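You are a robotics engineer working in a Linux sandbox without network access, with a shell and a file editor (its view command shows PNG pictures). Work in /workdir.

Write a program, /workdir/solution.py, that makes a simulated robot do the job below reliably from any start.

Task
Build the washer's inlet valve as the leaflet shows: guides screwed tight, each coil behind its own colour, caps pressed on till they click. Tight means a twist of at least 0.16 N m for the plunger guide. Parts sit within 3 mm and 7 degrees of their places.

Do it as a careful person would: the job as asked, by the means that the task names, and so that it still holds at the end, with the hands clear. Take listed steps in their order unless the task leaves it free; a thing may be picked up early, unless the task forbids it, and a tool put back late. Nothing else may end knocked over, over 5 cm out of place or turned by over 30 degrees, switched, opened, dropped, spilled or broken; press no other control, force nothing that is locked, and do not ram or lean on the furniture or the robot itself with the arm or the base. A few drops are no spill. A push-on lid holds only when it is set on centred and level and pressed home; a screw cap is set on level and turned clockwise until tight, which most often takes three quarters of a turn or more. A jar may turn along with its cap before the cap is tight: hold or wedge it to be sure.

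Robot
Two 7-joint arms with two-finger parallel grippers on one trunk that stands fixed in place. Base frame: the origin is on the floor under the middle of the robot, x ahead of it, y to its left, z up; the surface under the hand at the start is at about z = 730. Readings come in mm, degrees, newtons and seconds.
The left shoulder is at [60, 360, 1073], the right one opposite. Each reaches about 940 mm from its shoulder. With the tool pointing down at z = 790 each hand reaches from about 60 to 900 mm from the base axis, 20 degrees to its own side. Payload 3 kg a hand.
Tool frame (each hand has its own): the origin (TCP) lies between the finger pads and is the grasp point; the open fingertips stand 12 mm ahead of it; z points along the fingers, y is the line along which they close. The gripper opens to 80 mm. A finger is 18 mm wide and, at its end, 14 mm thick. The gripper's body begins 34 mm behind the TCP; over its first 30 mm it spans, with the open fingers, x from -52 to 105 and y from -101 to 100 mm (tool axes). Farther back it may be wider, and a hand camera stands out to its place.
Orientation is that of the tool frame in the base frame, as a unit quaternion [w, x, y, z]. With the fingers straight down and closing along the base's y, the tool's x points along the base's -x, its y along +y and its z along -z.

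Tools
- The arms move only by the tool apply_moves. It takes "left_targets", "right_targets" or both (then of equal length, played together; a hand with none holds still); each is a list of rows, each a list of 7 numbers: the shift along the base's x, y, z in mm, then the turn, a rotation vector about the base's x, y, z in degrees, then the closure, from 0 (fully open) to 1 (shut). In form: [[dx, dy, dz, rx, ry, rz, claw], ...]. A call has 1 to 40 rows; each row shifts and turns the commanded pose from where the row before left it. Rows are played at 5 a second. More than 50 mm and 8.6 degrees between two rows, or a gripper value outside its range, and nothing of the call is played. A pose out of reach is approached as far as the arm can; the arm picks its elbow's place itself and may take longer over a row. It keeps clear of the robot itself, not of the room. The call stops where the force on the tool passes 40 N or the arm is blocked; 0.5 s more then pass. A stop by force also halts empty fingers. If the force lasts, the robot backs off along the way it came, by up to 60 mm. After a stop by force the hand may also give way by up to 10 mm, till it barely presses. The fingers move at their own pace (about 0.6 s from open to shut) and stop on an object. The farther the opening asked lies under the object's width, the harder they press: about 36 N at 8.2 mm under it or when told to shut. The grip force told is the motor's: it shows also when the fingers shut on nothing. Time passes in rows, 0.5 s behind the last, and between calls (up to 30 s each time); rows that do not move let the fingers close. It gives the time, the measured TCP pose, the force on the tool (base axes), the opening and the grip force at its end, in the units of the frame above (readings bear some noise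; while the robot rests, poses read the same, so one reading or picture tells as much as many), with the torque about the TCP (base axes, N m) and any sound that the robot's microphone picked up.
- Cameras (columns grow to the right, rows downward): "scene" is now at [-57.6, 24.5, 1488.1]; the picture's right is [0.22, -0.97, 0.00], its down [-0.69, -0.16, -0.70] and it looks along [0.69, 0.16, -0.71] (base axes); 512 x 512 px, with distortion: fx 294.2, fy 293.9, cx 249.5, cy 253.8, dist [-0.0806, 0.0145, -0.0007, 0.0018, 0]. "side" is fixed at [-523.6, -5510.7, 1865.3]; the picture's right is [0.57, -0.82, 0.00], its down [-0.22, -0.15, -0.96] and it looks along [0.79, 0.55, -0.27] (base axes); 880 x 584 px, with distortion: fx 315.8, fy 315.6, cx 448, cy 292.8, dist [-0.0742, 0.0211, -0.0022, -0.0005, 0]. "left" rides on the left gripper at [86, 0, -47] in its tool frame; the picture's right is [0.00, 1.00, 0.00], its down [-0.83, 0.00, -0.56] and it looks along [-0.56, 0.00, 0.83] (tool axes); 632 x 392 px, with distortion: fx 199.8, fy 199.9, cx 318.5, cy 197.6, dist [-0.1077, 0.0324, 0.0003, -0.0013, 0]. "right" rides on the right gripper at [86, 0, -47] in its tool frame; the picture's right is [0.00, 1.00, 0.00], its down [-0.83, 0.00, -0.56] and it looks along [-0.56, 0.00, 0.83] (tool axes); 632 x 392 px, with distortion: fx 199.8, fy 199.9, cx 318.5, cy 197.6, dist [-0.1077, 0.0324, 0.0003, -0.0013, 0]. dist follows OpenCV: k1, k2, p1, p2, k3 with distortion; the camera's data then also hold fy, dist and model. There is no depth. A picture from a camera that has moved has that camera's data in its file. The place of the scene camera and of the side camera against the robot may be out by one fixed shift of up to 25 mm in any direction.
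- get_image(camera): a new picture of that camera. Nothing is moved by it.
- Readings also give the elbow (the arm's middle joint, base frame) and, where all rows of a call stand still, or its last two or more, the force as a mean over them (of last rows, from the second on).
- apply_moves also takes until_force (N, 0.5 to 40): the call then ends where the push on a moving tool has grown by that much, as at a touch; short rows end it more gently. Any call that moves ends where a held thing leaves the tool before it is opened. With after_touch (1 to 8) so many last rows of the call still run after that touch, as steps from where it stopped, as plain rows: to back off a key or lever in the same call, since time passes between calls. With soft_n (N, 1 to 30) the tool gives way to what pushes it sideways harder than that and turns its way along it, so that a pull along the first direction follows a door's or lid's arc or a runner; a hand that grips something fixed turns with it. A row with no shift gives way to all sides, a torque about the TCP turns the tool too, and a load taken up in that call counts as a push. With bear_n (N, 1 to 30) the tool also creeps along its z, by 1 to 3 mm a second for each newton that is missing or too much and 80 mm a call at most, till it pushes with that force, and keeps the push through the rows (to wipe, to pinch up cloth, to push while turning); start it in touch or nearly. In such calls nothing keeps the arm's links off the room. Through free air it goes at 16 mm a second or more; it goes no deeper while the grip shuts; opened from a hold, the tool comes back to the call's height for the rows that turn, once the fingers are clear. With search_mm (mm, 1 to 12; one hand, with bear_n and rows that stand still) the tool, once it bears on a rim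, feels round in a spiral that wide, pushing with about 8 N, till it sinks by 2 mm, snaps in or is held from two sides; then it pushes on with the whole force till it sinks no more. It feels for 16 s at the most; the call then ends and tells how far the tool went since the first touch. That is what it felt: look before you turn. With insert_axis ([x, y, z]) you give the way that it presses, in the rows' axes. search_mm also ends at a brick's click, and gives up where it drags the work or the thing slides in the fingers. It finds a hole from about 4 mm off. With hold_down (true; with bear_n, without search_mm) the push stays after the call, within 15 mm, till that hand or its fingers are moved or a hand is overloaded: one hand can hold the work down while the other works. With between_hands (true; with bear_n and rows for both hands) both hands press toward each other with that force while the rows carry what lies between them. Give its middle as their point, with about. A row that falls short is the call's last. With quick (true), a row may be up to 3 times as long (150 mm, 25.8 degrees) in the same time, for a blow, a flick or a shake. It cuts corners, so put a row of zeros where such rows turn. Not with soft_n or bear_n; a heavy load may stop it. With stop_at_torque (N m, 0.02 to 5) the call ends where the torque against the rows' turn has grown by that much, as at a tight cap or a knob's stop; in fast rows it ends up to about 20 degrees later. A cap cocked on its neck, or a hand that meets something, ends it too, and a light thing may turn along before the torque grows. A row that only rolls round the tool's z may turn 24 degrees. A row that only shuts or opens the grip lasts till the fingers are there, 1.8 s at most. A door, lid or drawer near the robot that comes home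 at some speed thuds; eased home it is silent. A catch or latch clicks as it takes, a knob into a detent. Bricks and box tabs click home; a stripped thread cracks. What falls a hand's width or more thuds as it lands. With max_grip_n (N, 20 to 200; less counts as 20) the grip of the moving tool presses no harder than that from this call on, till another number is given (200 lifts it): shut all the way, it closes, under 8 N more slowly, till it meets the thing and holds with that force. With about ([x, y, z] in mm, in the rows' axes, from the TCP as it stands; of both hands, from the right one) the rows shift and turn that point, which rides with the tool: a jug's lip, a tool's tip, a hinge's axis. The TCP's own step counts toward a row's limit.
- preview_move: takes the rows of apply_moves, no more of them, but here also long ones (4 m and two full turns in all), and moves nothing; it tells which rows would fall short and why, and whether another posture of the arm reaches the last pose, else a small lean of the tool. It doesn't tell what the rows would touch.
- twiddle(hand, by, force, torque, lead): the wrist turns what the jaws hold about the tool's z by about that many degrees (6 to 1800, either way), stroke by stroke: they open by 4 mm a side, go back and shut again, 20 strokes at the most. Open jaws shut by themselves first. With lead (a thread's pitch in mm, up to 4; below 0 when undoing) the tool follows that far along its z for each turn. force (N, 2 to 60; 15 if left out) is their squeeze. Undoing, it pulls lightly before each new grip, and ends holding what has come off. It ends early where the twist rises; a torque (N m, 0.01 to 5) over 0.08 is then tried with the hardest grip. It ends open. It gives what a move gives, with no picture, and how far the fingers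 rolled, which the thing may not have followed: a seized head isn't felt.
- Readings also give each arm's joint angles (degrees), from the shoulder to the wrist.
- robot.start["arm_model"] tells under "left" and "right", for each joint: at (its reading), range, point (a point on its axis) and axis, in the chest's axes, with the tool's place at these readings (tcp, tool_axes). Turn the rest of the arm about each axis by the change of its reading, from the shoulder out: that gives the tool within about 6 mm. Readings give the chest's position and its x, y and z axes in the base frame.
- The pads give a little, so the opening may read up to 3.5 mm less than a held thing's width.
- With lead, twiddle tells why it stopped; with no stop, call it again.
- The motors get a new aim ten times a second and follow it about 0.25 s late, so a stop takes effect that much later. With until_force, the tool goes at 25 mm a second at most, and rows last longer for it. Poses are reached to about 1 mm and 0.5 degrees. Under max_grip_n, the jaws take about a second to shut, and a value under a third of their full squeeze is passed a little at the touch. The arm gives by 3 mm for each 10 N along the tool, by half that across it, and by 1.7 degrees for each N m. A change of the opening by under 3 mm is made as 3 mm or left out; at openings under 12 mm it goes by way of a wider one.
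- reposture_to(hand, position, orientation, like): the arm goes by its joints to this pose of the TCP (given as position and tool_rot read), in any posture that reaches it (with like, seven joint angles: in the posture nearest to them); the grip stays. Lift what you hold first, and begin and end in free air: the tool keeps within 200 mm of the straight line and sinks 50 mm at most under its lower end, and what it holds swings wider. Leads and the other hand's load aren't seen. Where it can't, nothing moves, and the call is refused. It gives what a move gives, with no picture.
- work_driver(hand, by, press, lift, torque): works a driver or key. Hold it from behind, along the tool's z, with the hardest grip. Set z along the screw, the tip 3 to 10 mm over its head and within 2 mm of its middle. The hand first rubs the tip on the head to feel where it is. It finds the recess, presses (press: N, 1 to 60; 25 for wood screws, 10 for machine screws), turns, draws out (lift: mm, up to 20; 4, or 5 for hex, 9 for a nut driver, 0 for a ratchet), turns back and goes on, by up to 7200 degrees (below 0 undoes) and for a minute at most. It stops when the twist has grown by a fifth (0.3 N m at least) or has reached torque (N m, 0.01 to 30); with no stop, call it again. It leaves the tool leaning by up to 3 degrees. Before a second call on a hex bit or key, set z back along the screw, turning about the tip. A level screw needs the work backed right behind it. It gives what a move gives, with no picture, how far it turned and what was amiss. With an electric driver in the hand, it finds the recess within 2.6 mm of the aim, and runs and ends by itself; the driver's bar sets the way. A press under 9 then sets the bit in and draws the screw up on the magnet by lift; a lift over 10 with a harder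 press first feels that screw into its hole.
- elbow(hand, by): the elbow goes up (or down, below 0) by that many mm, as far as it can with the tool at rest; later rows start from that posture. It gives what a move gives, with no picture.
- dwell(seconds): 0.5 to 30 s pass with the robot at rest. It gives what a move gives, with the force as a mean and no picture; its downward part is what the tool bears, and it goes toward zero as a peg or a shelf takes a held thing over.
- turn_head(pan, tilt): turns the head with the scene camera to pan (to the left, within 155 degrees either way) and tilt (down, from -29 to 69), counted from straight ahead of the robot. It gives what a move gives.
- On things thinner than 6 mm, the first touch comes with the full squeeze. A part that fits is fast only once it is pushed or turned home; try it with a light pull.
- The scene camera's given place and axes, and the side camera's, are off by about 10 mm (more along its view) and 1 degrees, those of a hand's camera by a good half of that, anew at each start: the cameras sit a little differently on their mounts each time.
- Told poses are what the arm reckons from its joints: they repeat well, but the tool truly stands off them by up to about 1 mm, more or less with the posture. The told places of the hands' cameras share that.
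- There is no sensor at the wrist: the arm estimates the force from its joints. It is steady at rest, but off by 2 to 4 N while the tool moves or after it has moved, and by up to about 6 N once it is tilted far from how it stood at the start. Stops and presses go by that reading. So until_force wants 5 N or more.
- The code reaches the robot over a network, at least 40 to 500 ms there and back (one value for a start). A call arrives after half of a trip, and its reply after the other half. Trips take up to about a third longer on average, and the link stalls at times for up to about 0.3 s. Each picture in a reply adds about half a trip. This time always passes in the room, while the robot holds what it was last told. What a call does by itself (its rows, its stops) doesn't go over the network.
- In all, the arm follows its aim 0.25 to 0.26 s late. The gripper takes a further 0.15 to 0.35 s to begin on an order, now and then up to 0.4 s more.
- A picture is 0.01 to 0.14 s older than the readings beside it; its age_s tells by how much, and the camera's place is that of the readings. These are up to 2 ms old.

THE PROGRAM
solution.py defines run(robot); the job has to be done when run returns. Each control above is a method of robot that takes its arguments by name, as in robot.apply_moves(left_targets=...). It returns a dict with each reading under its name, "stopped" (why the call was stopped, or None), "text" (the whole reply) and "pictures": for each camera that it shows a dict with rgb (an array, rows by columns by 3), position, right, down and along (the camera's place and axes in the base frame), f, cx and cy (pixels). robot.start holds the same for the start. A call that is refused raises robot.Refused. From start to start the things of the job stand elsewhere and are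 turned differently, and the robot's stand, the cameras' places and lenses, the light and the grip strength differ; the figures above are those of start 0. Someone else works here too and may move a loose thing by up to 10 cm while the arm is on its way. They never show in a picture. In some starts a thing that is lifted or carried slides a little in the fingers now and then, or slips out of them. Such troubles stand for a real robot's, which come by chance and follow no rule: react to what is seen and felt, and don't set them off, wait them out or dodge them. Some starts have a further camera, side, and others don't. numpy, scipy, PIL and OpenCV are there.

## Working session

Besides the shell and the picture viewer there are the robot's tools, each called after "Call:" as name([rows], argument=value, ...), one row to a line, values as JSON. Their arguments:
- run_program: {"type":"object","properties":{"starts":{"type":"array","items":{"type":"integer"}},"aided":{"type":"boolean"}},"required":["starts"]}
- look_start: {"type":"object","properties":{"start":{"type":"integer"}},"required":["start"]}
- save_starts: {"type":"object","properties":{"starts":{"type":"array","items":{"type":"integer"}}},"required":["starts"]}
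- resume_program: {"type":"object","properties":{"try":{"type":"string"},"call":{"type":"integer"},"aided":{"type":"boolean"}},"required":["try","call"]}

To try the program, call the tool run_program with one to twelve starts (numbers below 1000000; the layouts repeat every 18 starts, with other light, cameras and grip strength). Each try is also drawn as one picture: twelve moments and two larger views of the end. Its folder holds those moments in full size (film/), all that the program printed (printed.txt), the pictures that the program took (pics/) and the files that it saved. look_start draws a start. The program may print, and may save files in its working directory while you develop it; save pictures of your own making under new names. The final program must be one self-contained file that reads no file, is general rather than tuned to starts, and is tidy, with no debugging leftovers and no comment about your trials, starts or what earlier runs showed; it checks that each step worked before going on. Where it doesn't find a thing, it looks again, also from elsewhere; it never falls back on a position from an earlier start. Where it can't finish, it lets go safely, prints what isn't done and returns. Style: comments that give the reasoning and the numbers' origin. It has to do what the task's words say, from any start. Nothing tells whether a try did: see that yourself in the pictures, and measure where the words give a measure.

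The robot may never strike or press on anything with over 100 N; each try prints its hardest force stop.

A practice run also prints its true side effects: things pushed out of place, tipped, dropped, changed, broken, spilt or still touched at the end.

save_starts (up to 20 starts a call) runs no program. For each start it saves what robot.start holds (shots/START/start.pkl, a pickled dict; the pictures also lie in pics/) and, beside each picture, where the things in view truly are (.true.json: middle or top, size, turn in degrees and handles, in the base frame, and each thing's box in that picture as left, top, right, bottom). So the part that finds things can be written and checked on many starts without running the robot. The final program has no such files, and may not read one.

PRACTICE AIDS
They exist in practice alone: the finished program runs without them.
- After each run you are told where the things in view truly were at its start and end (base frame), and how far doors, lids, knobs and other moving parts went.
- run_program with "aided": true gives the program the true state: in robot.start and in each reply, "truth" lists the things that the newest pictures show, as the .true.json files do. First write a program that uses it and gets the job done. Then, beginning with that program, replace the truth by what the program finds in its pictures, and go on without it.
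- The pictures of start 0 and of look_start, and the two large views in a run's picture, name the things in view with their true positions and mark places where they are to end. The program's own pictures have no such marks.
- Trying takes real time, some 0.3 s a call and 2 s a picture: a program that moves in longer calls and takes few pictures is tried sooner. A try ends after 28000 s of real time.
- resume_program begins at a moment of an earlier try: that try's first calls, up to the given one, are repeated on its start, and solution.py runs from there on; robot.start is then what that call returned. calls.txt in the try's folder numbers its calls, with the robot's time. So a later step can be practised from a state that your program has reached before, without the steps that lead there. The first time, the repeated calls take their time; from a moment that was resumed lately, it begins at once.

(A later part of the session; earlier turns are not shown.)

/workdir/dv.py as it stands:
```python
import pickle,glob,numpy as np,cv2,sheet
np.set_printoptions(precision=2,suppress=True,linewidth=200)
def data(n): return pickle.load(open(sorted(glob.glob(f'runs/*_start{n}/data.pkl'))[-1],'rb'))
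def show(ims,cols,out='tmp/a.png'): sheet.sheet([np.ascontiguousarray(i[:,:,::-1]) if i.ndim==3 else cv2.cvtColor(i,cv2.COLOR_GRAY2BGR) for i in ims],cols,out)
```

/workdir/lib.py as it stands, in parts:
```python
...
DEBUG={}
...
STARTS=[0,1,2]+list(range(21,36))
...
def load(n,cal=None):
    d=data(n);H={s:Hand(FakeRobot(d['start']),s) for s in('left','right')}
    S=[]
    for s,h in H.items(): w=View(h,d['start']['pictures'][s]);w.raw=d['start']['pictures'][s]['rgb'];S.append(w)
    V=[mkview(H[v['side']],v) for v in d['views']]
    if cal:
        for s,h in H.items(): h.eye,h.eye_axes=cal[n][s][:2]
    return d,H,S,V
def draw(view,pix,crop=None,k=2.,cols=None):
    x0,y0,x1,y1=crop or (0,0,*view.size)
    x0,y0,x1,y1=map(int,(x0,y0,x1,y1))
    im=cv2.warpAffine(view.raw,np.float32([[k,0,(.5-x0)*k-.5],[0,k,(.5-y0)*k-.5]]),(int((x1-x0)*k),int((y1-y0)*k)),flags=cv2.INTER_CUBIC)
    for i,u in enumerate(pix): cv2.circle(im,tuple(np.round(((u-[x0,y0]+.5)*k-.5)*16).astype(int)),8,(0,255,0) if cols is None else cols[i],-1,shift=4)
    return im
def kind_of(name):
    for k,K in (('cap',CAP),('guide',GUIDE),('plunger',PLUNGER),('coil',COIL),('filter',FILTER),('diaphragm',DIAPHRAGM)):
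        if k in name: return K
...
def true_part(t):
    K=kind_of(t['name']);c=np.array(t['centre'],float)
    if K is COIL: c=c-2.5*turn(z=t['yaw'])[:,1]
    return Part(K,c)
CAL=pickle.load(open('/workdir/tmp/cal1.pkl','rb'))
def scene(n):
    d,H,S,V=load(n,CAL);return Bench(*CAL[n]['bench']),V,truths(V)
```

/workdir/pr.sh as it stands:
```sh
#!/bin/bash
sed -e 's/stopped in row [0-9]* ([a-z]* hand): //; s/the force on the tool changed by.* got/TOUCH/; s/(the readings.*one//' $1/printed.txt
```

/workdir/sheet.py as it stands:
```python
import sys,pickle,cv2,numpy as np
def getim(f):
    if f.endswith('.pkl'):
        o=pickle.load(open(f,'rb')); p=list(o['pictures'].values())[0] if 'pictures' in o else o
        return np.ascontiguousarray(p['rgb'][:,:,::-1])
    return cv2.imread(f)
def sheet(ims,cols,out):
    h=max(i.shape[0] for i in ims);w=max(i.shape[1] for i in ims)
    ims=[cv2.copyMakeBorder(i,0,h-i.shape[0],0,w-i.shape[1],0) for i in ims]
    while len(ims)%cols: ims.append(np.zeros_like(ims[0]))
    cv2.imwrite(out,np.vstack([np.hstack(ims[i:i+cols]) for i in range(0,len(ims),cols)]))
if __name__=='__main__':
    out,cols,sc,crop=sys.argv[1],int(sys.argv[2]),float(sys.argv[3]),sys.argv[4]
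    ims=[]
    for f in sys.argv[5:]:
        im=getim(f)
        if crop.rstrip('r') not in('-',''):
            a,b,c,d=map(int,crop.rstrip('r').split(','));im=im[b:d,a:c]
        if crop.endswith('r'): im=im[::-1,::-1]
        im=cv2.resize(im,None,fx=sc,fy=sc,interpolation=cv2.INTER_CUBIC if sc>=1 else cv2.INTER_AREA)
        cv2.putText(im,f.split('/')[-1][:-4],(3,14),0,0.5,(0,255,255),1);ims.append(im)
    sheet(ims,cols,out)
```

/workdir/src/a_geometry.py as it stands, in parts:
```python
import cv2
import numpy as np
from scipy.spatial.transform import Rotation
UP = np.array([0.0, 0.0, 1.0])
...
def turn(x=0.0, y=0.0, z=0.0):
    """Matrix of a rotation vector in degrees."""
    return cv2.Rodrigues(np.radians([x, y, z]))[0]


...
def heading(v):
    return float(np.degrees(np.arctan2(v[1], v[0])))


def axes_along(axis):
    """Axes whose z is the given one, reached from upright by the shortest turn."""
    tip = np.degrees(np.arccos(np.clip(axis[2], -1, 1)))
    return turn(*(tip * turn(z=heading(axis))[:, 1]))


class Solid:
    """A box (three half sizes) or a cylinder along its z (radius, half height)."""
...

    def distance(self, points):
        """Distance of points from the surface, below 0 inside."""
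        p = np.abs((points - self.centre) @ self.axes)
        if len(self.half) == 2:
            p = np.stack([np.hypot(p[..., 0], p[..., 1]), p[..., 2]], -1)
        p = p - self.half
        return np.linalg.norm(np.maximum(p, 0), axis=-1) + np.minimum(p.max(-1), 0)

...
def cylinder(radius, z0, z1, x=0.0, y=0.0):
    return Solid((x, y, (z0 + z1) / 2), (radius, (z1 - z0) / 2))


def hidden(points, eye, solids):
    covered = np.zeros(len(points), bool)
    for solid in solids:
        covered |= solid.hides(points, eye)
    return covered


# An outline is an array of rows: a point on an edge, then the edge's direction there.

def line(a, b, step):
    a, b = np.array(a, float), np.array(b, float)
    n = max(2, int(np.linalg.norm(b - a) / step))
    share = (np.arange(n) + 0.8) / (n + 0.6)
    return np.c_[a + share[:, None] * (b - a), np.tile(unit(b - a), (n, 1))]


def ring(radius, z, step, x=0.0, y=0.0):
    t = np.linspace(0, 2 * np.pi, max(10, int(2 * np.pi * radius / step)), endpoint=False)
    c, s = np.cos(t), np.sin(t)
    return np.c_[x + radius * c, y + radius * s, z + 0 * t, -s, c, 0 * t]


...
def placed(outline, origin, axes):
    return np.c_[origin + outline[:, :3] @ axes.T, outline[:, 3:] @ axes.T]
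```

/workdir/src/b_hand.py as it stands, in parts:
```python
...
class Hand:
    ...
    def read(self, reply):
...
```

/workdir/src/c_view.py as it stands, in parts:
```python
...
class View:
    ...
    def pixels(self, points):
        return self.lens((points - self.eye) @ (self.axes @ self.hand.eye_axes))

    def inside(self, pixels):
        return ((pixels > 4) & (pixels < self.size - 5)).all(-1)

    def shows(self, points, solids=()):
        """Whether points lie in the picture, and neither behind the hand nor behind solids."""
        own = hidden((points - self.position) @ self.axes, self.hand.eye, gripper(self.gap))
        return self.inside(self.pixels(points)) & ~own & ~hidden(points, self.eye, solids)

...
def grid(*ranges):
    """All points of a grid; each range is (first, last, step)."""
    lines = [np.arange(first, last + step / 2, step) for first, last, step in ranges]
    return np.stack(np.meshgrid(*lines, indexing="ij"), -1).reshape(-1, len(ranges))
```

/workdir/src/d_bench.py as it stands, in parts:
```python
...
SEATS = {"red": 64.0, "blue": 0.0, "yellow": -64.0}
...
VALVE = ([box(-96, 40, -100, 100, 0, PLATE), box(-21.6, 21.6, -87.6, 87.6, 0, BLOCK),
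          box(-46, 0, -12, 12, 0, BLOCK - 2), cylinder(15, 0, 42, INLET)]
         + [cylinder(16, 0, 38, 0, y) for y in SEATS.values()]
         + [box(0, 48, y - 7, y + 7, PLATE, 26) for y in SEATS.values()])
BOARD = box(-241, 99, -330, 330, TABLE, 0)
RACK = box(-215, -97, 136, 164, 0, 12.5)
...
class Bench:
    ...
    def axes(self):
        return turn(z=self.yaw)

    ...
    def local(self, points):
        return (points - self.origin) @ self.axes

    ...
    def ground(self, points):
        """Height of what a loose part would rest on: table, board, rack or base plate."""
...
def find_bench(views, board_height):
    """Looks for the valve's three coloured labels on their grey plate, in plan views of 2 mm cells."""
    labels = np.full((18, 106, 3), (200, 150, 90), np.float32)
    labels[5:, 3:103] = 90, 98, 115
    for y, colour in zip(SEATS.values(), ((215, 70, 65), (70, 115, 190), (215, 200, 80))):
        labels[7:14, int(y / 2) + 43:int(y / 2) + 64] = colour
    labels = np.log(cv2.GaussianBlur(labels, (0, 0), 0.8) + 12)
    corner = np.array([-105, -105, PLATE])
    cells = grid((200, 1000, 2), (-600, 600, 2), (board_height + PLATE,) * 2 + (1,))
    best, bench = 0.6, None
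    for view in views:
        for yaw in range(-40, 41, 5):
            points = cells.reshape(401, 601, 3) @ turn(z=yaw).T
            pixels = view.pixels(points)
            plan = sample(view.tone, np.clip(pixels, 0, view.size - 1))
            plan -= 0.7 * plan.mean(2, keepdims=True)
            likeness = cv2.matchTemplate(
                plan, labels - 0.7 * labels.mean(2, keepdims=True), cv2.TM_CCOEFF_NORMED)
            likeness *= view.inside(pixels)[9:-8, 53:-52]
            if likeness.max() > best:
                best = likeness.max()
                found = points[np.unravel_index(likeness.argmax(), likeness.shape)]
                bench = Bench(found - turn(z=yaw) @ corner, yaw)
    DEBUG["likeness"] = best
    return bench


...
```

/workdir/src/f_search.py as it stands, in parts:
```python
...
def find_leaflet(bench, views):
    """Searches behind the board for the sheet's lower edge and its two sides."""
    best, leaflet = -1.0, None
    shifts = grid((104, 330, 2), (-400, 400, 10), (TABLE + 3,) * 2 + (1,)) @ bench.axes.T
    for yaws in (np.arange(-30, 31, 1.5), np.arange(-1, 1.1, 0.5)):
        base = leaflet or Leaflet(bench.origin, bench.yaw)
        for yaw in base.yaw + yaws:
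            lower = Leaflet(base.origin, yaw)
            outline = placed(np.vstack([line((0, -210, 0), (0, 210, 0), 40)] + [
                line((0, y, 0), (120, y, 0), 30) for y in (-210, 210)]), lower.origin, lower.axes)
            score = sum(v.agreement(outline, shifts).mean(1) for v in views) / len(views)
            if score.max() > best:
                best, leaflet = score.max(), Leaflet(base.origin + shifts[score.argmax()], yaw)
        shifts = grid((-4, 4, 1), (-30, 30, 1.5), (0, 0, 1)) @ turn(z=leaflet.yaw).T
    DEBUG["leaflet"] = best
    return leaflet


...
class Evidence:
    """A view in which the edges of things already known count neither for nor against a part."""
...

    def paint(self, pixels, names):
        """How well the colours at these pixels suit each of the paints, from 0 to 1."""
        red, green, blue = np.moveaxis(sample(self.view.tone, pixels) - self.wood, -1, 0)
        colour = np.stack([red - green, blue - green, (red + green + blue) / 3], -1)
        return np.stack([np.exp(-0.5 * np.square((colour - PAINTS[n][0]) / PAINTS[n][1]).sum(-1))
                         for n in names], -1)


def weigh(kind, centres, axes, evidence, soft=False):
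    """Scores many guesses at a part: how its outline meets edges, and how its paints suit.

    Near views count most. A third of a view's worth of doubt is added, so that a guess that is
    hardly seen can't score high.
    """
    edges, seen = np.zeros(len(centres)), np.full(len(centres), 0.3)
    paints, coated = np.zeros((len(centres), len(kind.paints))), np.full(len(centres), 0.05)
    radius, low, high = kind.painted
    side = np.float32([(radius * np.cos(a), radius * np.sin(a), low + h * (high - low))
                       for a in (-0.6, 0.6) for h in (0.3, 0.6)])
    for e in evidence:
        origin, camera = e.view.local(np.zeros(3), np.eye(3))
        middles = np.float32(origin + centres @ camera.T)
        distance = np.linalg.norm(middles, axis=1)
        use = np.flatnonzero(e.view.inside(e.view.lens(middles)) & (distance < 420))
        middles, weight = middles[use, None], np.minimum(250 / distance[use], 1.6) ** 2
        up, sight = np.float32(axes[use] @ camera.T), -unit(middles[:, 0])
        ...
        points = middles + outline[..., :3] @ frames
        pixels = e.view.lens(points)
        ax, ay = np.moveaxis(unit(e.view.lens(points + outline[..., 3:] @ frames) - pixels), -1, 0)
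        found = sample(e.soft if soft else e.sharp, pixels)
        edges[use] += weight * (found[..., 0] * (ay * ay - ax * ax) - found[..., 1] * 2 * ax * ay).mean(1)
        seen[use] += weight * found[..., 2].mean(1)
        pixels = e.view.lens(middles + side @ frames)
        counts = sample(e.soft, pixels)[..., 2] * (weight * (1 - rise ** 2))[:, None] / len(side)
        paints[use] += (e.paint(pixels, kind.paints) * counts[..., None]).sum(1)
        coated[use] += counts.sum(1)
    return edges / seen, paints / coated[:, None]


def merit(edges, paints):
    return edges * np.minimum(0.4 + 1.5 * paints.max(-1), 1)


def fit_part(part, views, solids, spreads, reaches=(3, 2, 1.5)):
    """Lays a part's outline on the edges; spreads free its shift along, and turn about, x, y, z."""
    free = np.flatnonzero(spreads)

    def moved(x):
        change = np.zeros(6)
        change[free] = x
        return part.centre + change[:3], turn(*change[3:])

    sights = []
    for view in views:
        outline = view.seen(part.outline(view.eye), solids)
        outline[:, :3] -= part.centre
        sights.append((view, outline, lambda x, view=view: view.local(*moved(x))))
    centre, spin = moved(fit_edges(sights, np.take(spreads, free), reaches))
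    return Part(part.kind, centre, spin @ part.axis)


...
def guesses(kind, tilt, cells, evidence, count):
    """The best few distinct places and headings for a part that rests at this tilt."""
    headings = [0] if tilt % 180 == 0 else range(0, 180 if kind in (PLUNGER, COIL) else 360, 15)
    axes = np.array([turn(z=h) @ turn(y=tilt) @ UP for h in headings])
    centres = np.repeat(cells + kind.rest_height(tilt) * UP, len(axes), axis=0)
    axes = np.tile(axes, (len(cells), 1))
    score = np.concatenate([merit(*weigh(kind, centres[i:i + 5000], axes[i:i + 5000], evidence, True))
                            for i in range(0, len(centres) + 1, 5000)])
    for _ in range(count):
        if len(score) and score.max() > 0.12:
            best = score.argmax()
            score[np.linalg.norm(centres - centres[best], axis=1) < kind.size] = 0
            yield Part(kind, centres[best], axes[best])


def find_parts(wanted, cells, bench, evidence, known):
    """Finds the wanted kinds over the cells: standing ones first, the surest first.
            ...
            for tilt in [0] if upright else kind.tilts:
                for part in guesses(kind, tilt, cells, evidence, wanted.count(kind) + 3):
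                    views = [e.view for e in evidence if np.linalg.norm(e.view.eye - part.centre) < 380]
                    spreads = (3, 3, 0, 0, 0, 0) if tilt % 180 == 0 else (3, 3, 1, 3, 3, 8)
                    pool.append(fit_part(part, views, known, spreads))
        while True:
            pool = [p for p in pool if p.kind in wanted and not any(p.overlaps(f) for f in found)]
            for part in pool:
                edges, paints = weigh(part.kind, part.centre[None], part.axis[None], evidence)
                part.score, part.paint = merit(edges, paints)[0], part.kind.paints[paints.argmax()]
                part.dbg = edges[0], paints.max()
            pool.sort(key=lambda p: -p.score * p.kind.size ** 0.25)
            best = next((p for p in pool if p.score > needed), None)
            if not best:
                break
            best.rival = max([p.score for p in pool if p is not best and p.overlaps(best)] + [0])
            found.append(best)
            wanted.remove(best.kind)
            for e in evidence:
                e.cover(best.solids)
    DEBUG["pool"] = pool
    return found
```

```bash
cd /workdir && cat > tmp/coil0.py <<'E'
import sys;sys.path.insert(0,'.')
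from lib import *
ims=[]
for n in (0,1,22,24):
    b,V,T=scene(n)
    for t in [t for t in T if 'coil' in t['name'] and 'cap' not in t['name']][:3]:
        p=true_part(t)
        vs=sorted([v for v in V if v.shows(p.centre[None])[0]],key=lambda v:np.linalg.norm(v.eye-p.centre))[:2]
        for v in vs:
            u=v.pixels(p.centre);d=np.linalg.norm(v.eye-p.centre);r=200/d*36
            tip=p.centre+23*turn(z=t['yaw'])[:,1]
            im=draw(v,[v.pixels(tip)],(u[0]-r,u[1]-r,u[0]+r,u[1]+r),100/r)
            ims.append(cv2.resize(im,(200,200)))
show(ims,6)
E
python3 tmp/coil0.py; ls runs/005_start8 runs/008_start16 | head -40; cat runs/008_start16/calls.txt | head -5
```

```text
runs/005_start8:
b0.pkl
b1.pkl
b10.pkl
b11.pkl
b12.pkl
b2.pkl
b3.pkl
b4.pkl
b5.pkl
b6.pkl
b7.pkl
b8.pkl
b9.pkl
calls.txt
cap0.pkl
cap1.pkl
cap2.pkl
coil0.pkl
coil1.pkl
coil2.pkl
dia0.pkl
dia1.pkl
dia2.pkl
fil0.pkl
fil1.pkl
fil2.pkl
film
film.png
fing0.pkl
fing25.pkl
fing50.pkl
fing80.pkl
gui0.pkl
gui1.pkl
gui2.pkl
lgui0.pkl
lgui1.pkl
lgui2.pkl
lplu0.pkl
1 2.9 s apply_moves
2 4.4 s apply_moves
3 6.0 s apply_moves
4 7.4 s apply_moves
5 9.0 s apply_moves
```

View /workdir/tmp/a.png

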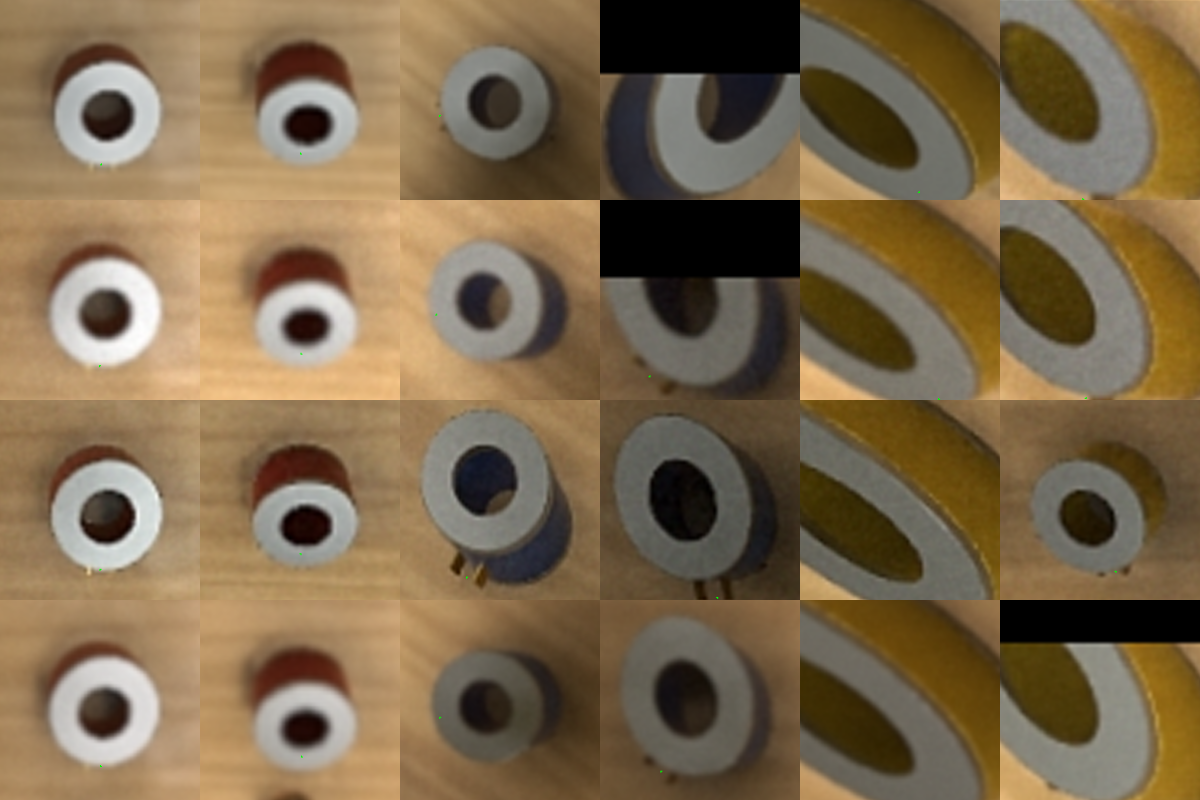

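```bash
cd /workdir && python3 - <<'E'
import sys;sys.path.insert(0,'.')
from lib import *
for n in STARTS:
    b,V,T=scene(n)
    print(n,n%18,b.origin[:2].round(),[(t['name'][:3],int(t['yaw']),*map(int,b.local(np.array(t['centre']))[:2])) for t in T if 'coil' in t['name'] and 'cap' not in t['name']])
import pickle
o=pickle.load(open('runs/005_start8/coil0.pkl','rb'));print(o.keys())
E
python3 sheet.py tmp/a.png 2 1 - runs/005_start8/coil0.pkl runs/005_start8/coil1.pkl runs/005_start8/coil2.pkl; ls runs/008_start16 runs/009_start16 runs/010_start16 | tr '\n' ' '
```

```text
0 0 [741. 130.] [('red', -90, -7, -265), ('blu', -135, -155, -163), ('yel', -90, -2, -180)]
1 1 [791.  80.] [('red', -90, -8, -264), ('blu', -142, -158, -188), ('yel', -90, -3, -179)]
2 2 [641.  80.] [('red', -90, -8, -264), ('blu', 28, -176, -154), ('yel', -90, -3, -179)]
21 3 [691. -21.] [('red', -90, -7, -264), ('blu', -90, -177, -169), ('yel', -90, -2, -179)]
22 4 [741.  30.] [('red', -90, -8, -264), ('blu', -90, -178, -169), ('yel', -90, -3, -179)]
23 5 [741.  80.] [('red', -90, -8, -265), ('blu', -90, -178, -170), ('yel', -90, -3, -180)]
24 6 [791. 130.] [('red', -90, -8, -264), ('blu', -134, -149, -187), ('yel', -90, -3, -179)]
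25 7 [591. -70.] [('red', -90, -8, -264), ('blu', -90, -178, -170), ('yel', -90, -3, -179)]
26 8 [641. -20.] [('red', -84, -22, -262), ('blu', -29, -197, -186), ('yel', -90, -2, -179)]
27 9 [641. -69.] [('red', -90, -9, -265), ('blu', -90, -178, -170), ('yel', -90, -4, -180)]
28 10 [691.  79.] [('red', -90, -8, -264), ('blu', 83, -200, -172), ('yel', -90, -3, -179)]
29 11 [691.  30.] [('red', -90, -8, -264), ('blu', -90, -178, -169), ('yel', -90, -3, -179)]
30 12 [741. -20.] [('red', -90, -8, -264), ('blu', -90, -178, -169), ('yel', -128, -16, -192)]
31 13 [691. -21.] [('red', 0, -3, -242), ('blu', -90, -178, -169), ('yel', -90, -3, -179)]
32 14 [741. -20.] [('red', -90, -8, -264), ('blu', -90, -178, -170), ('yel', -90, -3, -179)]
33 15 [691. -20.] [('red', -90, -8, -264), ('blu', -90, -178, -169), ('yel', -90, -3, -179)]
34 16 [591.  30.] [('red', -83, 8, -281), ('blu', -90, -178, -169), ('yel', -90, -3, -180)]
35 17 [741. -20.] [('red', -90, -8, -264), ('blu', -42, -147, -164), ('yel', -90, -3, -179)]
dict_keys(['stopped', 'text', 'taken', 'pictures', 'read'])
runs/008_start16: calls.txt film film.png in_dia.pkl in_gui.pkl in_plu.pkl left_dia.pkl left_gui.pkl left_plu.pkl over_dia.pkl over_gui.pkl over_plu.pkl pics printed.txt set_dia.pkl set_gui.pkl set_plu.pkl solution.py turned.pkl tw0.pkl tw1.pkl  runs/009_start16: a.pkl calls.txt film film.png in_cap.pkl in_coil.pkl in_fil.pkl left_cap.pkl left_coil.pkl left_fil.pkl over_cap.pkl over_coil.pkl over_fil.pkl pics printed.txt set_cap.pkl set_coil.pkl set_fil.pkl solution.py  runs/010_start16: a.pkl calls.txt film film.png in_cap.pkl in_coil.pkl left_cap.pkl left_coil.pkl over_cap.pkl over_coil.pkl pics printed.txt set_cap.pkl set_coil.pkl solution.py 
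```

View /workdir/tmp/a.png

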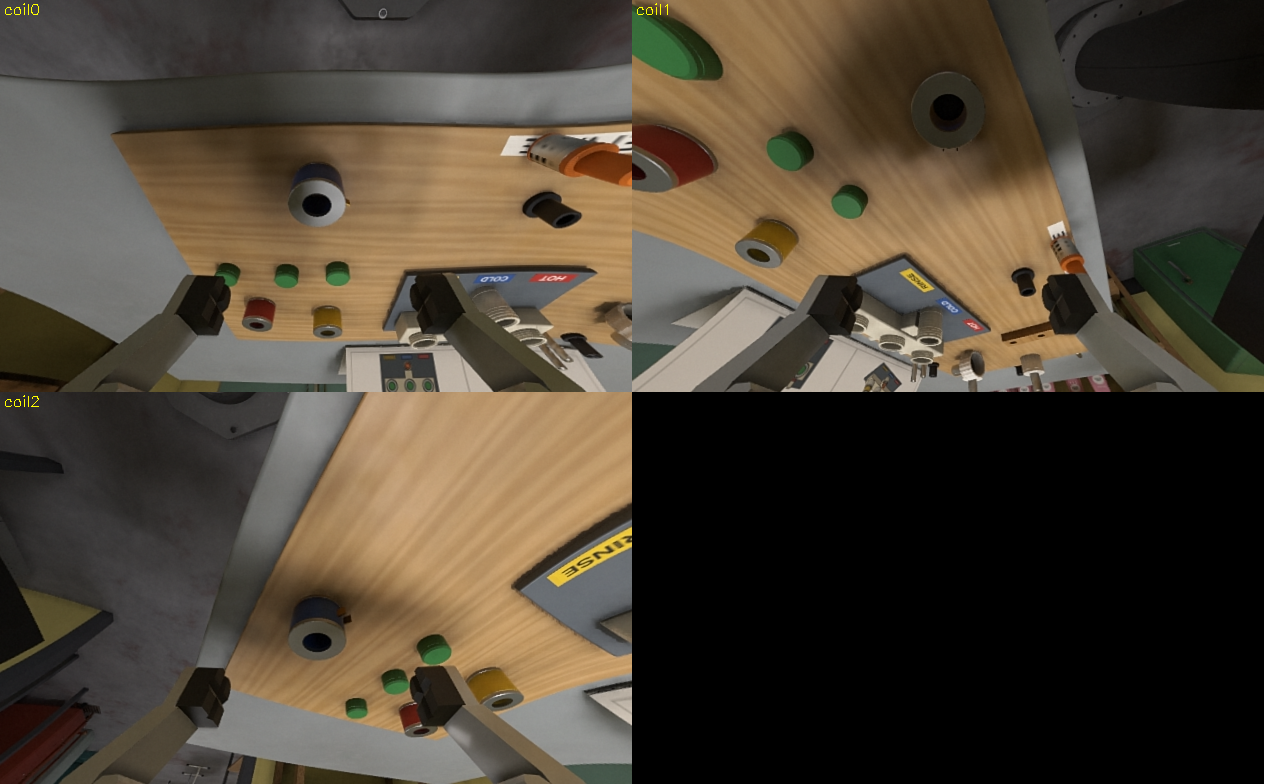

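```bash
cd /workdir && df -h . | tail -1; du -sh runs; ls runs/016_start34 runs/016_start34/pics | head -30; cat runs/016_start34/pics/$(ls runs/016_start34/pics | grep json | sed -n 5p) | head -c 600; echo; python3 --version; grep -n "twiddle\|stop_at_torque\|until_force\|bear_n" runs/011_start16/solution.py runs/010_start16/solution.py runs/008_start16/solution.py | cut -c1-220; ./pr.sh runs/011_start16 | tail -25 | cut -c1-250
```

```text
/dev/vda        252G  2.3G   79G   3% /
777M	runs
runs/016_start34:
calls.txt
exp.pkl
film
film.png
pics
printed.txt
solution.py

runs/016_start34/pics:
000_left.json
000_left.png
000_right.json
000_right.png
000_scene.json
000_scene.png
000_side.json
000_side.png
005_right.json
005_right.png
007_right.json
007_right.png
010_right.json
010_right.png
013_right.json
013_right.png
016_right.json
016_right.png
{"position": [519.7, -211.1, 996.2], "right": [-1.0, 0.002, -0.0026], "down": [-0.0025, 0.1061, 0.9944], "along": [0.0022, 0.9944, -0.1061], "f": 199.8, "cx": 318.5, "cy": 197.6, "fy": 199.9, "dist": [-0.1077, 0.0324, 0.0003, -0.0013, 0], "model": "radial", "age_s": 0.028}
Python 3.13.15
runs/011_start16/solution.py:51:    o=A.go([*xy,z-6],down(yaw),until_force=f,step=1.5);A.say('touch');print(extra(o))
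runs/011_start16/solution.py:58:    L.go([*S,872],down(-90),hold=3);L.go([*S,810],down(-90),step=10,hold=1);L.go([*S,785],down(-90),step=1,until_force=8);L.say('palm')
runs/010_start16/solution.py:51:    o=A.go([*xy,z-6],down(yaw),until_force=f,step=1.5);A.say('touch');print(extra(o))
runs/010_start16/solution.py:65:        o=R.rows([[0,0,0,0,0,0,1]]*8,bear_n=10+8*k);R.say();print(extra(o),tr(o,'cap',S))
runs/008_start16/solution.py:54:        o=A.go([*xy,z-6],down(yaw),until_force=6,step=1.5);A.say('touch');print([(k,v) for k,v in o.items() if 'sound' in k or 'hear' in k])
runs/008_start16/solution.py:63:        o=L.rows([[0,0,0,0,0,-10,1]]*3+[[0,0,0,0,0,0,1]]*2,bear_n=6,stop_at_torque=0.25) if k<5 else L.rows([[0,0,0,0,0,0,1]])
runs/008_start16/solution.py:69:        o=robot.twiddle(hand='left',by=720,force=30,torque=0.25,lead=2);L.take(o);L.say('tw');print([l for l in o['text'].split('\n') if not l.startswith(('left_','right_','chest'))])
0 [-0.02, -0.06, 0.38] [-1.4, 0.6, 0.9] 88.5 ([590.0, 94.0, 801.0], -83.0) ('valve body', [565.0, 30.0, 761.0], -90.0, 0) []
1 [0.08, -0.12, 0.35] [-1.9, -0.4, 1.5] 87.2 ([590.0, 94.0, 801.0], -83.0) ('valve body', [565.0, 30.0, 761.0], -90.0, 0) []
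2 [0.11, 0.01, 0.28] [-0.8, -0.3, 2.5] 85.8 ([590.0, 94.0, 801.0], -83.0) ('valve body', [565.0, 30.0, 761.0], -90.0, 0) []
3 [0.01, 0.05, 0.29] [-0.7, 0.7, 0.8] 84.2 ([590.0, 94.0, 801.0], -83.0) ('valve body', [565.0, 30.0, 761.0], -90.0, 0) []
4 [-0.13, 0.01, 0.22] [-1.0, 1.5, 1.4] 82.6 ([590.0, 94.0, 801.0], -83.0) ('valve body', [565.0, 30.0, 761.0], -90.0, 0) []
5 [0.01, -0.14, 0.46] [-2.4, -0.3, 0.4] 81.5 ([590.0, 94.0, 801.0], -84.0) ('valve body', [565.0, 30.0, 761.0], -90.0, 0) []
6 [-0.1, -0.02, 0.4] [-0.8, 0.9, 0.5] 79.9 ([590.0, 94.0, 801.0], -86.0) ('valve body', [565.0, 30.0, 761.0], -90.0, 0) []
7 [-0.02, -0.19, 0.4] [-2.4, 0.4, 0.7] 78.2 ([590.0, 94.0, 801.0], -87.0) ('valve body', [565.0, 30.0, 761.0], -90.0, 0) []
8 [0.05, -0.24, 0.44] [-2.9, 0.0, 0.5] 76.9 ([590.0, 94.0, 801.0], -89.0) ('valve body', [565.0, 30.0, 761.0], -90.0, 0) []
9 [0.18, -0.26, 0.43] [-3.1, -1.1, 1.6] 75.3 ([590.0, 94.0, 801.0], -90.0) ('valve body', [565.0, 30.0, 761.0], -90.0, 0) []
10 [0.13, -0.11, 0.56] [-2.0, -0.8, 1.5] 74.2 ([591.0, 94.0, 801.0], -91.0) ('valve body', [565.0, 30.0, 761.0], -90.0, 0) []
11 [0.1, -0.15, 0.58] [-2.1, -0.6, 0.7] 72.9 ([591.0, 94.0, 801.0], -91.0) ('valve body', [565.0, 30.0, 761.0], -90.0, 0) []
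12 [0.26, -0.1, 0.54] [-1.8, -1.9, 2.1] 71.0 ([591.0, 94.0, 801.0], -91.0) ('valve body', [565.0, 30.0, 761.0], -90.0, 0) []
13 [0.11, -0.05, 0.57] [-1.3, -0.5, 0.8] 69.9 ([591.0, 94.0, 801.0], -91.0) ('valve body', [565.0, 30.0, 761.0], -90.0, 0) []
14 [0.1, -0.02, 0.6] [-1.3, -0.5, 1.7] 68.2 ([591.0, 94.0, 801.0], -91.0) ('valve body', [565.0, 30.0, 761.0], -90.0, 0) []
15 [0.15, -0.01, 0.59] [2.5, -0.8, 2.1] 66.3 ([591.0, 94.0, 801.0], -91.0) ('valve body', [565.0, 30.0, 761.0], -90.0, 0) []
16 [0.05, -0.05, 0.56] [2.3, -0.1, 0.9] 65.1 ([590.0, 94.0, 801.0], -91.0) ('valve body', [565.0, 30.0, 761.0], -90.0, 0) []
17 [0.05, 0.01, 0.48] [2.5, 1.0, 1.7] 63.3 ([590.0, 94.0, 801.0], -91.0) ('valve body', [565.0, 30.0, 761.0], -90.0, 0) []
18 [0.12, 0.02, 0.46] [-0.4, 0.1, 0.9] 61.8 ([590.0, 94.0, 801.0], -91.0) ('valve body', [565.0, 30.0, 761.0], -90.0, 0) []
19 [-0.01, -0.18, 0.44] [-2.1, 1.3, 0.7] 60.2 ([590.0, 94.0, 801.0], -91.0) ('valve body', [565.0, 30.0, 761.0], -90.0, 0) []
20 [0.0, -0.04, 0.42] [-1.1, 0.9, 1.7] 59.1 ([590.0, 94.0, 801.0], -91.0) ('valve body', [565.0, 30.0, 761.0], -90.0, 0) []
21 [-0.06, -0.04, 0.43] [2.0, 0.3, -0.4] 57.4 ([590.0, 94.0, 801.0], -91.0) ('valve body', [565.0, 30.0, 761.0], -90.0, 0) []
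22 [0.07, -0.11, 0.37] [1.6, -1.2, 2.2] 55.8 ([590.0, 94.0, 801.0], -91.0) ('valve body', [565.0, 30.0, 761.0], -90.0, 0) []
23 [-0.05, -0.2, 0.34] [1.0, 0.5, -0.8] 54.3 ([590.0, 94.0, 801.0], -91.0) ('valve body', [565.0, 30.0, 761.0], -90.0, 0) []
[0.01, -0.31, 0.17] ('plunger guide', [590.0, 94.0, 801.0], -91.0, 0)
```

```bash
cd /workdir && cp -r src tmp/src_v0 && python3 - <<'E'
import re
s=open('src/a_geometry.py').read()
s=s.replace("import cv2\n","import functools\nimport itertools\n\nimport cv2\n",1)
s=s.replace('''    def distance(self, points):
        """Distance of points from the surface, below 0 inside."""''','''    def grown(self, by):
        return Solid(self.centre, self.half + by, self.axes)

    def distance(self, points):
        """Distance of points from the surface, below 0 inside."""''')
s=s.replace('''

# An outline is''','''

def clear(points, solids):
    """Whether no point lies inside a solid."""
    low, high = points.min(0), points.max(0)
    for solid in solids:
        size = np.linalg.norm(solid.half)
        if np.linalg.norm(np.clip(solid.centre, low, high) - solid.centre) < size:
            if solid.distance(points).min() < 0:
                return False
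    return True


# An outline is''',1)
open('src/a_geometry.py','w').write(s)
E
cat > src/e_parts.py <<'E'


class Kind:
    """A part's shape: cylinders (radius, from, to) and sharp rims (radius, height) over its foot.

    The paint is that of the last cylinder. Tilts are the ways it can rest other than upright.
    """

    def __init__(self, name, height, cylinders, rims, paint, tilts=(90,), reversible=False):
        self.name, self.height, self.paint, self.tilts = name, height, paint, tilts
        self.reversible = reversible
        self.cylinders = np.array(cylinders, float) - [0, height / 2, height / 2]
        self.size = np.hypot(self.cylinders[:, 0].max(), height / 2)
        self.solids = [cylinder(*c) for c in self.cylinders]
        self.points = np.vstack([solid.points(4) for solid in self.solids])
        self.rims = np.vstack([ring(r, z - height / 2, 2.0) for r, z in rims])
        # For the search: 36 outline points for each elevation of the eye, which lies toward x.
        outlines = [self.outline(200 * turn(y=-e)[:, 0]) for e in np.linspace(-89, 89, 31)]
        self.outlines = np.float32([o[np.linspace(0, len(o) - 1, 36).astype(int)] for o in outlines])

    def outline(self, eye):
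        """The rims and the cylinders' contours that this eye can see."""
        edges = [self.rims]
        for radius, low, high in self.cylinders:
            if np.hypot(*eye[:2]) > radius + 5:
                graze = np.degrees(np.arccos(radius / np.hypot(*eye[:2])))
                for angle in np.radians(heading(eye) + np.array([-graze, graze])):
                    x, y = radius * np.cos(angle), radius * np.sin(angle)
                    edges.append(line((x, y, low), (x, y, high), 2.0))
        edges = np.vstack(edges)
        return edges[~hidden(edges[:, :3], eye, self.solids)]

    def rest_height(self, tilt):
        """Height of the middle over the lowest point."""
        radius, ends = self.cylinders[:, :1], self.cylinders[:, 1:]
        return np.max(radius * np.sin(np.radians(tilt)) - ends * np.cos(np.radians(tilt)))


# Paints against the board's wood, in logarithms: red/green, blue/green and brightness, then how
# far each varies with the light.
PAINTS = {"black": ((-0.03, 0.10, -1.50), (0.18, 0.25, 0.40)),
          "plain": ((-0.03, 0.05, -0.30), (0.22, 0.35, 0.75)),
          "green": ((-0.42, -0.22, -0.80), (0.22, 0.30, 0.80)),
          "orange": ((0.42, -0.42, -0.60), (0.18, 0.30, 0.70)),
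          "red": ((0.63, -0.05, -1.10), (0.22, 0.22, 0.60)),
          "blue": ((-0.20, 0.50, -0.95), (0.20, 0.22, 0.50)),
          "yellow": ((0.11, -0.82, -0.80), (0.15, 0.28, 0.60))}

# Sizes as the edges show in pictures. The diaphragm lies on flange and neck, 13 degrees past
# level; it and the cap may also lean on an edge.
DIAPHRAGM = Kind("diaphragm", 22, [(12.3, 0.3, 3.3), (8.2, 3.3, 22)],
                 [(12.3, 0.3), (12.3, 3.3), (8.1, 22)], "black", (35, 103, 180))
PLUNGER = Kind("plunger", 36, [(4.85, 0.3, 35.7)], [(4.5, 0.3), (4.5, 35.7)], "plain",
               reversible=True)
GUIDE = Kind("guide", 62, [(19.6, 0, 27.3), (8.4, 27.3, 61)],
             [(19.6, 0), (17, 0), (19.6, 27.3), (8.4, 27.3), (7.1, 62.2)], "plain")
COILS = {colour: Kind(colour + " coil", 26, [(17.7, 0, 26)],
                      [(17.7, 0), (8.8, 0), (17.7, 26), (8.8, 26)], colour, reversible=True)
         for colour in SEATS}
CAP = Kind("cap", 13, [(11.9, 0.3, 12.8)], [(11.9, 0.3), (9, 0.3), (11.4, 13)], "green",
           (35, 90, 180))
FILTER = Kind("filter", 44, [(9.8, 0.7, 26.5), (6.5, 26.5, 43.7)],
              [(9.7, 0.7), (9.9, 23.4), (9.9, 26.5), (6.5, 43.7)], "orange")


class Part:
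    """A part's place: its z runs from foot to top and, for a coil, its x toward the terminals."""

    def __init__(self, kind, centre, axes=np.eye(3)):
        self.kind, self.centre, self.axes = kind, np.array(centre, float), axes
        self.axis = axes[:, 2]
        self.tilt = float(np.degrees(np.arccos(np.clip(self.axis[2], -1, 1))))
        self.solids = [solid.moved(self.centre, axes) for solid in kind.solids]

    def moved(self, origin, axes):
        return Part(self.kind, origin + axes @ self.centre, axes @ self.axes)

    def points(self):
        return self.centre + self.kind.points @ self.axes.T

    def outline(self, eye):
        return placed(self.kind.outline((eye - self.centre) @ self.axes), self.centre, self.axes)

    def overlaps(self, other):
        points = np.vstack([self.centre, self.points()])
        return not clear(points, [solid.grown(-2.5) for solid in other.solids])


def solids_of(parts):
    return [solid for part in parts for solid in part.solids]
E
python3 - <<'E'
s=open('/workdir/src/f_search.py').read()
def rep(a,b):
    global s
    assert a in s,a
    s=s.replace(a,b)
rep('''    DEBUG["leaflet"] = best
''','')
rep('''    def paint(self, pixels, names):
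        """How well the colours at these pixels suit each of the paints, from 0 to 1."""''','''    def paint(self, pixels, name):
        """How well the colours at these pixels suit a paint, from 0 to 1."""''')
rep('''        return np.stack([np.exp(-0.5 * np.square((colour - PAINTS[n][0]) / PAINTS[n][1]).sum(-1))
                         for n in names], -1)''','''        usual, spread = PAINTS[name]
        return np.exp(-0.5 * np.square((colour - usual) / spread).sum(-1))''')
rep("how its outline meets edges, and how its paints suit","how its outline meets edges, and how its paint suits")
rep('''    paints, coated = np.zeros((len(centres), len(kind.paints))), np.full(len(centres), 0.05)
    radius, low, high = kind.painted
''','''    paint, coated = np.zeros(len(centres)), np.full(len(centres), 0.05)
    radius, low, high = kind.cylinders[0 if kind is GUIDE else -1]
''')
rep('''        paints[use] += (e.paint(pixels, kind.paints) * counts[..., None]).sum(1)''','''        paint[use] += (e.paint(pixels, kind.paint) * counts).sum(1)''')
rep('''    return edges / seen, paints / coated[:, None]


def merit(edges, paints):
    return edges * np.minimum(0.4 + 1.5 * paints.max(-1), 1)
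''','''    return edges / seen * np.minimum(0.4 + 1.5 * paint / coated, 1)
''')
rep("return Part(part.kind, centre, spin @ part.axis)","return Part(part.kind, centre, spin @ part.axes)")
rep("range(0, 180 if kind in (PLUNGER, COIL) else 360, 15)","range(0, 180 if kind.reversible else 360, 15)")
rep("[merit(*weigh(kind, centres[i:i + 5000], axes[i:i + 5000], evidence, True))","[weigh(kind, centres[i:i + 5000], axes[i:i + 5000], evidence, True)")
rep("yield Part(kind, centres[best], axes[best])","yield Part(kind, centres[best], axes_along(axes[best]))")
rep('''                edges, paints = weigh(part.kind, part.centre[None], part.axis[None], evidence)
                part.score, part.paint = merit(edges, paints)[0], part.kind.paints[paints.argmax()]
                part.dbg = edges[0], paints.max()
''','''                part.score = weigh(part.kind, part.centre[None], part.axis[None], evidence)[0]
''')
rep('''            best.rival = max([p.score for p in pool if p is not best and p.overlaps(best)] + [0])
''','')
rep('''    DEBUG["pool"] = pool
''','')
open('/workdir/src/f_search.py','w').write(s)
s=open('/workdir/src/d_bench.py').read()
rep('''    DEBUG["likeness"] = best
''','')
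open('/workdir/src/d_bench.py','w').write(s)
s=open('/workdir/lib.py').read()
rep('''    for k,K in (('cap',CAP),('guide',GUIDE),('plunger',PLUNGER),('coil',COIL),''','''    for k,K in (('cap',CAP),('guide',GUIDE),('plunger',PLUNGER),*[(c+' coil',k) for c,k in COILS.items()],''')
rep('''    if K is COIL: c=c-2.5*turn(z=t['yaw'])[:,1]
    return Part(K,c)''','''    if K in COILS.values(): return Part(K,c-2.5*turn(z=t['yaw'])[:,1],turn(z=t['yaw']+90))
    return Part(K,c)''')
open('/workdir/lib.py','w').write(s)
E
cat > tmp/det.py <<'E'
import sys;sys.path.insert(0,'.')
from lib import *
sub=eval(sys.argv[1]);OUT={}
for n in list(map(int,sys.argv[2:])) or STARTS:
    b,V,T=scene(n);V=[V[i] for i in sub]+[V[i+11] for i in sub];t0=time.time()
    L=find_leaflet(b,[v for v in V if v.tag=='survey']);t1=time.time()
    E=[Evidence(v,b,L,[]) for v in V];t2=time.time()
    cells=b.origin+grid((-268,220,3),(-500,500,3),(0,0,1))@b.axes.T;cells[:,2]=b.ground(cells)
    F=find_parts([DIAPHRAGM,PLUNGER,GUIDE,CAP]*3+[FILTER,*COILS.values()],cells,b,E,b.placed(VALVE+[BOARD,RACK]));t3=time.time()
    s=f'{n} leaflet {b.local(L.origin)[:2].round()} {L.yaw:.1f} t {t3-t2:.0f} '
    sc={};P=[]
    for t in T:
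        p=true_part(t);m=[f for f in F if f.kind is p.kind and np.linalg.norm(f.centre-p.centre)<6]
        if not m:
            s+=f'\n   MISS {t["name"]} {b.local(p.centre).round()} {t["tilt"]} {t["yaw"]}';P.append((p.kind.name,p.centre,axes_along(turn(z=t['yaw'])@turn(y=t['tilt'])@UP)));continue
        f=m[0];F.remove(f);err=np.linalg.norm(f.centre-p.centre);sc.setdefault(p.kind.name[-4:],[]).append(f.score)
        P.append((p.kind.name,f.centre,p.axes if 'coil' in p.kind.name else f.axes))
        if err>2 or abs(t['tilt']-f.tilt)>6: s+=f'\n   {t["name"]} err {f.centre-p.centre} tilt {t["tilt"]} {f.tilt:.0f} yaw {t["yaw"]} {heading(f.axis):.0f} sc {f.score:.2f}'
    for f in F: s+=f'\n   FALSE {f.kind.name} {b.local(f.centre).round()} {f.tilt:.0f} {f.score:.2f}'
    print(s,' '.join(f'{k} {min(v):.2f}' for k,v in sorted(sc.items())),flush=True)
    OUT[n]=dict(parts=P,leaflet=(L.origin,L.yaw))
if len(OUT)==18: pickle.dump(OUT,open('tmp/layouts.pkl','wb'))
E
python3 tmp/det.py "[1,2,5,7,8,10]"
```

```text
0 leaflet [172.  29.] -13.5 t 12  cap 0.72 coil 0.73 lter 0.57 nger 0.46 ragm 0.68 uide 0.52
1 leaflet [151.  -7.] -4.0 t 7  cap 0.68 coil 0.74 lter 0.61 nger 0.47 ragm 0.62 uide 0.66
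2 leaflet [161.  76.] -4.0 t 25 
   MISS plunger [-223.  -13.   18.] 0 -161.0
   FALSE plunger [  3. 141.   3.] 89 0.35 cap 0.73 coil 0.73 lter 0.44 nger 0.50 ragm 0.53 uide 0.58
21 leaflet [162.  21.] 9.0 t 9  cap 0.71 coil 0.72 lter 0.56 nger 0.59 ragm 0.64 uide 0.54
22 leaflet [156. -63.] 3.4 t 24  cap 0.71 coil 0.74 lter 0.49 nger 0.51 ragm 0.51 uide 0.50
23 leaflet [166.   9.] 5.6 t 16 
   MISS diaphragm [-229.   35.   11.] 0 -79.0 cap 0.72 coil 0.70 lter 0.61 nger 0.63 ragm 0.73 uide 0.53
24 leaflet [155.  57.] 2.0 t 12  cap 0.71 coil 0.73 lter 0.56 nger 0.61 ragm 0.49 uide 0.67
25 leaflet [163.  20.] -4.1 t 14 
   MISS plunger [-228.  309.   18.] 0 154.0
   FALSE plunger [-101.  255.    5.] 89 0.45 cap 0.73 coil 0.74 lter 0.55 nger 0.64 ragm 0.69 uide 0.57
26 leaflet [152.  64.] -2.1 t 14 
   MISS inlet filter [-228.  -33.   22.] 0 60.0 cap 0.73 coil 0.71 nger 0.51 ragm 0.67 uide 0.59
27 leaflet [146. -80.] -2.5 t 14 
   MISS plunger [119.  48.  -5.] 90 -92.0
   FALSE plunger [ -9. 208.   5.] 92 0.34 cap 0.72 coil 0.73 lter 0.45 nger 0.58 ragm 0.64 uide 0.54
28 leaflet [164. -49.] 7.0 t 10  cap 0.67 coil 0.66 lter 0.53 nger 0.40 ragm 0.65 uide 0.64
29 leaflet [146. -18.] 0.0 t 9  cap 0.72 coil 0.73 lter 0.58 nger 0.57 ragm 0.62 uide 0.55
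30 leaflet [148. -41.] 5.0 t 7  cap 0.72 coil 0.72 lter 0.64 nger 0.53 ragm 0.62 uide 0.59
31 leaflet [156.  83.] 3.9 t 17  cap 0.71 coil 0.71 lter 0.50 nger 0.53 ragm 0.66 uide 0.50
32 leaflet [151.  -0.] 1.9 t 18  cap 0.69 coil 0.70 lter 0.60 nger 0.51 ragm 0.58 uide 0.53
33 leaflet [137.  37.] -1.0 t 17  cap 0.71 coil 0.71 lter 0.65 nger 0.56 ragm 0.58 uide 0.51
34 leaflet [134.  29.] -3.0 t 12  cap 0.71 coil 0.74 lter 0.64 nger 0.54 ragm 0.67 uide 0.51
35 leaflet [173. -15.] -7.0 t 7  cap 0.70 coil 0.72 lter 0.61 nger 0.45 ragm 0.72 uide 0.64
```

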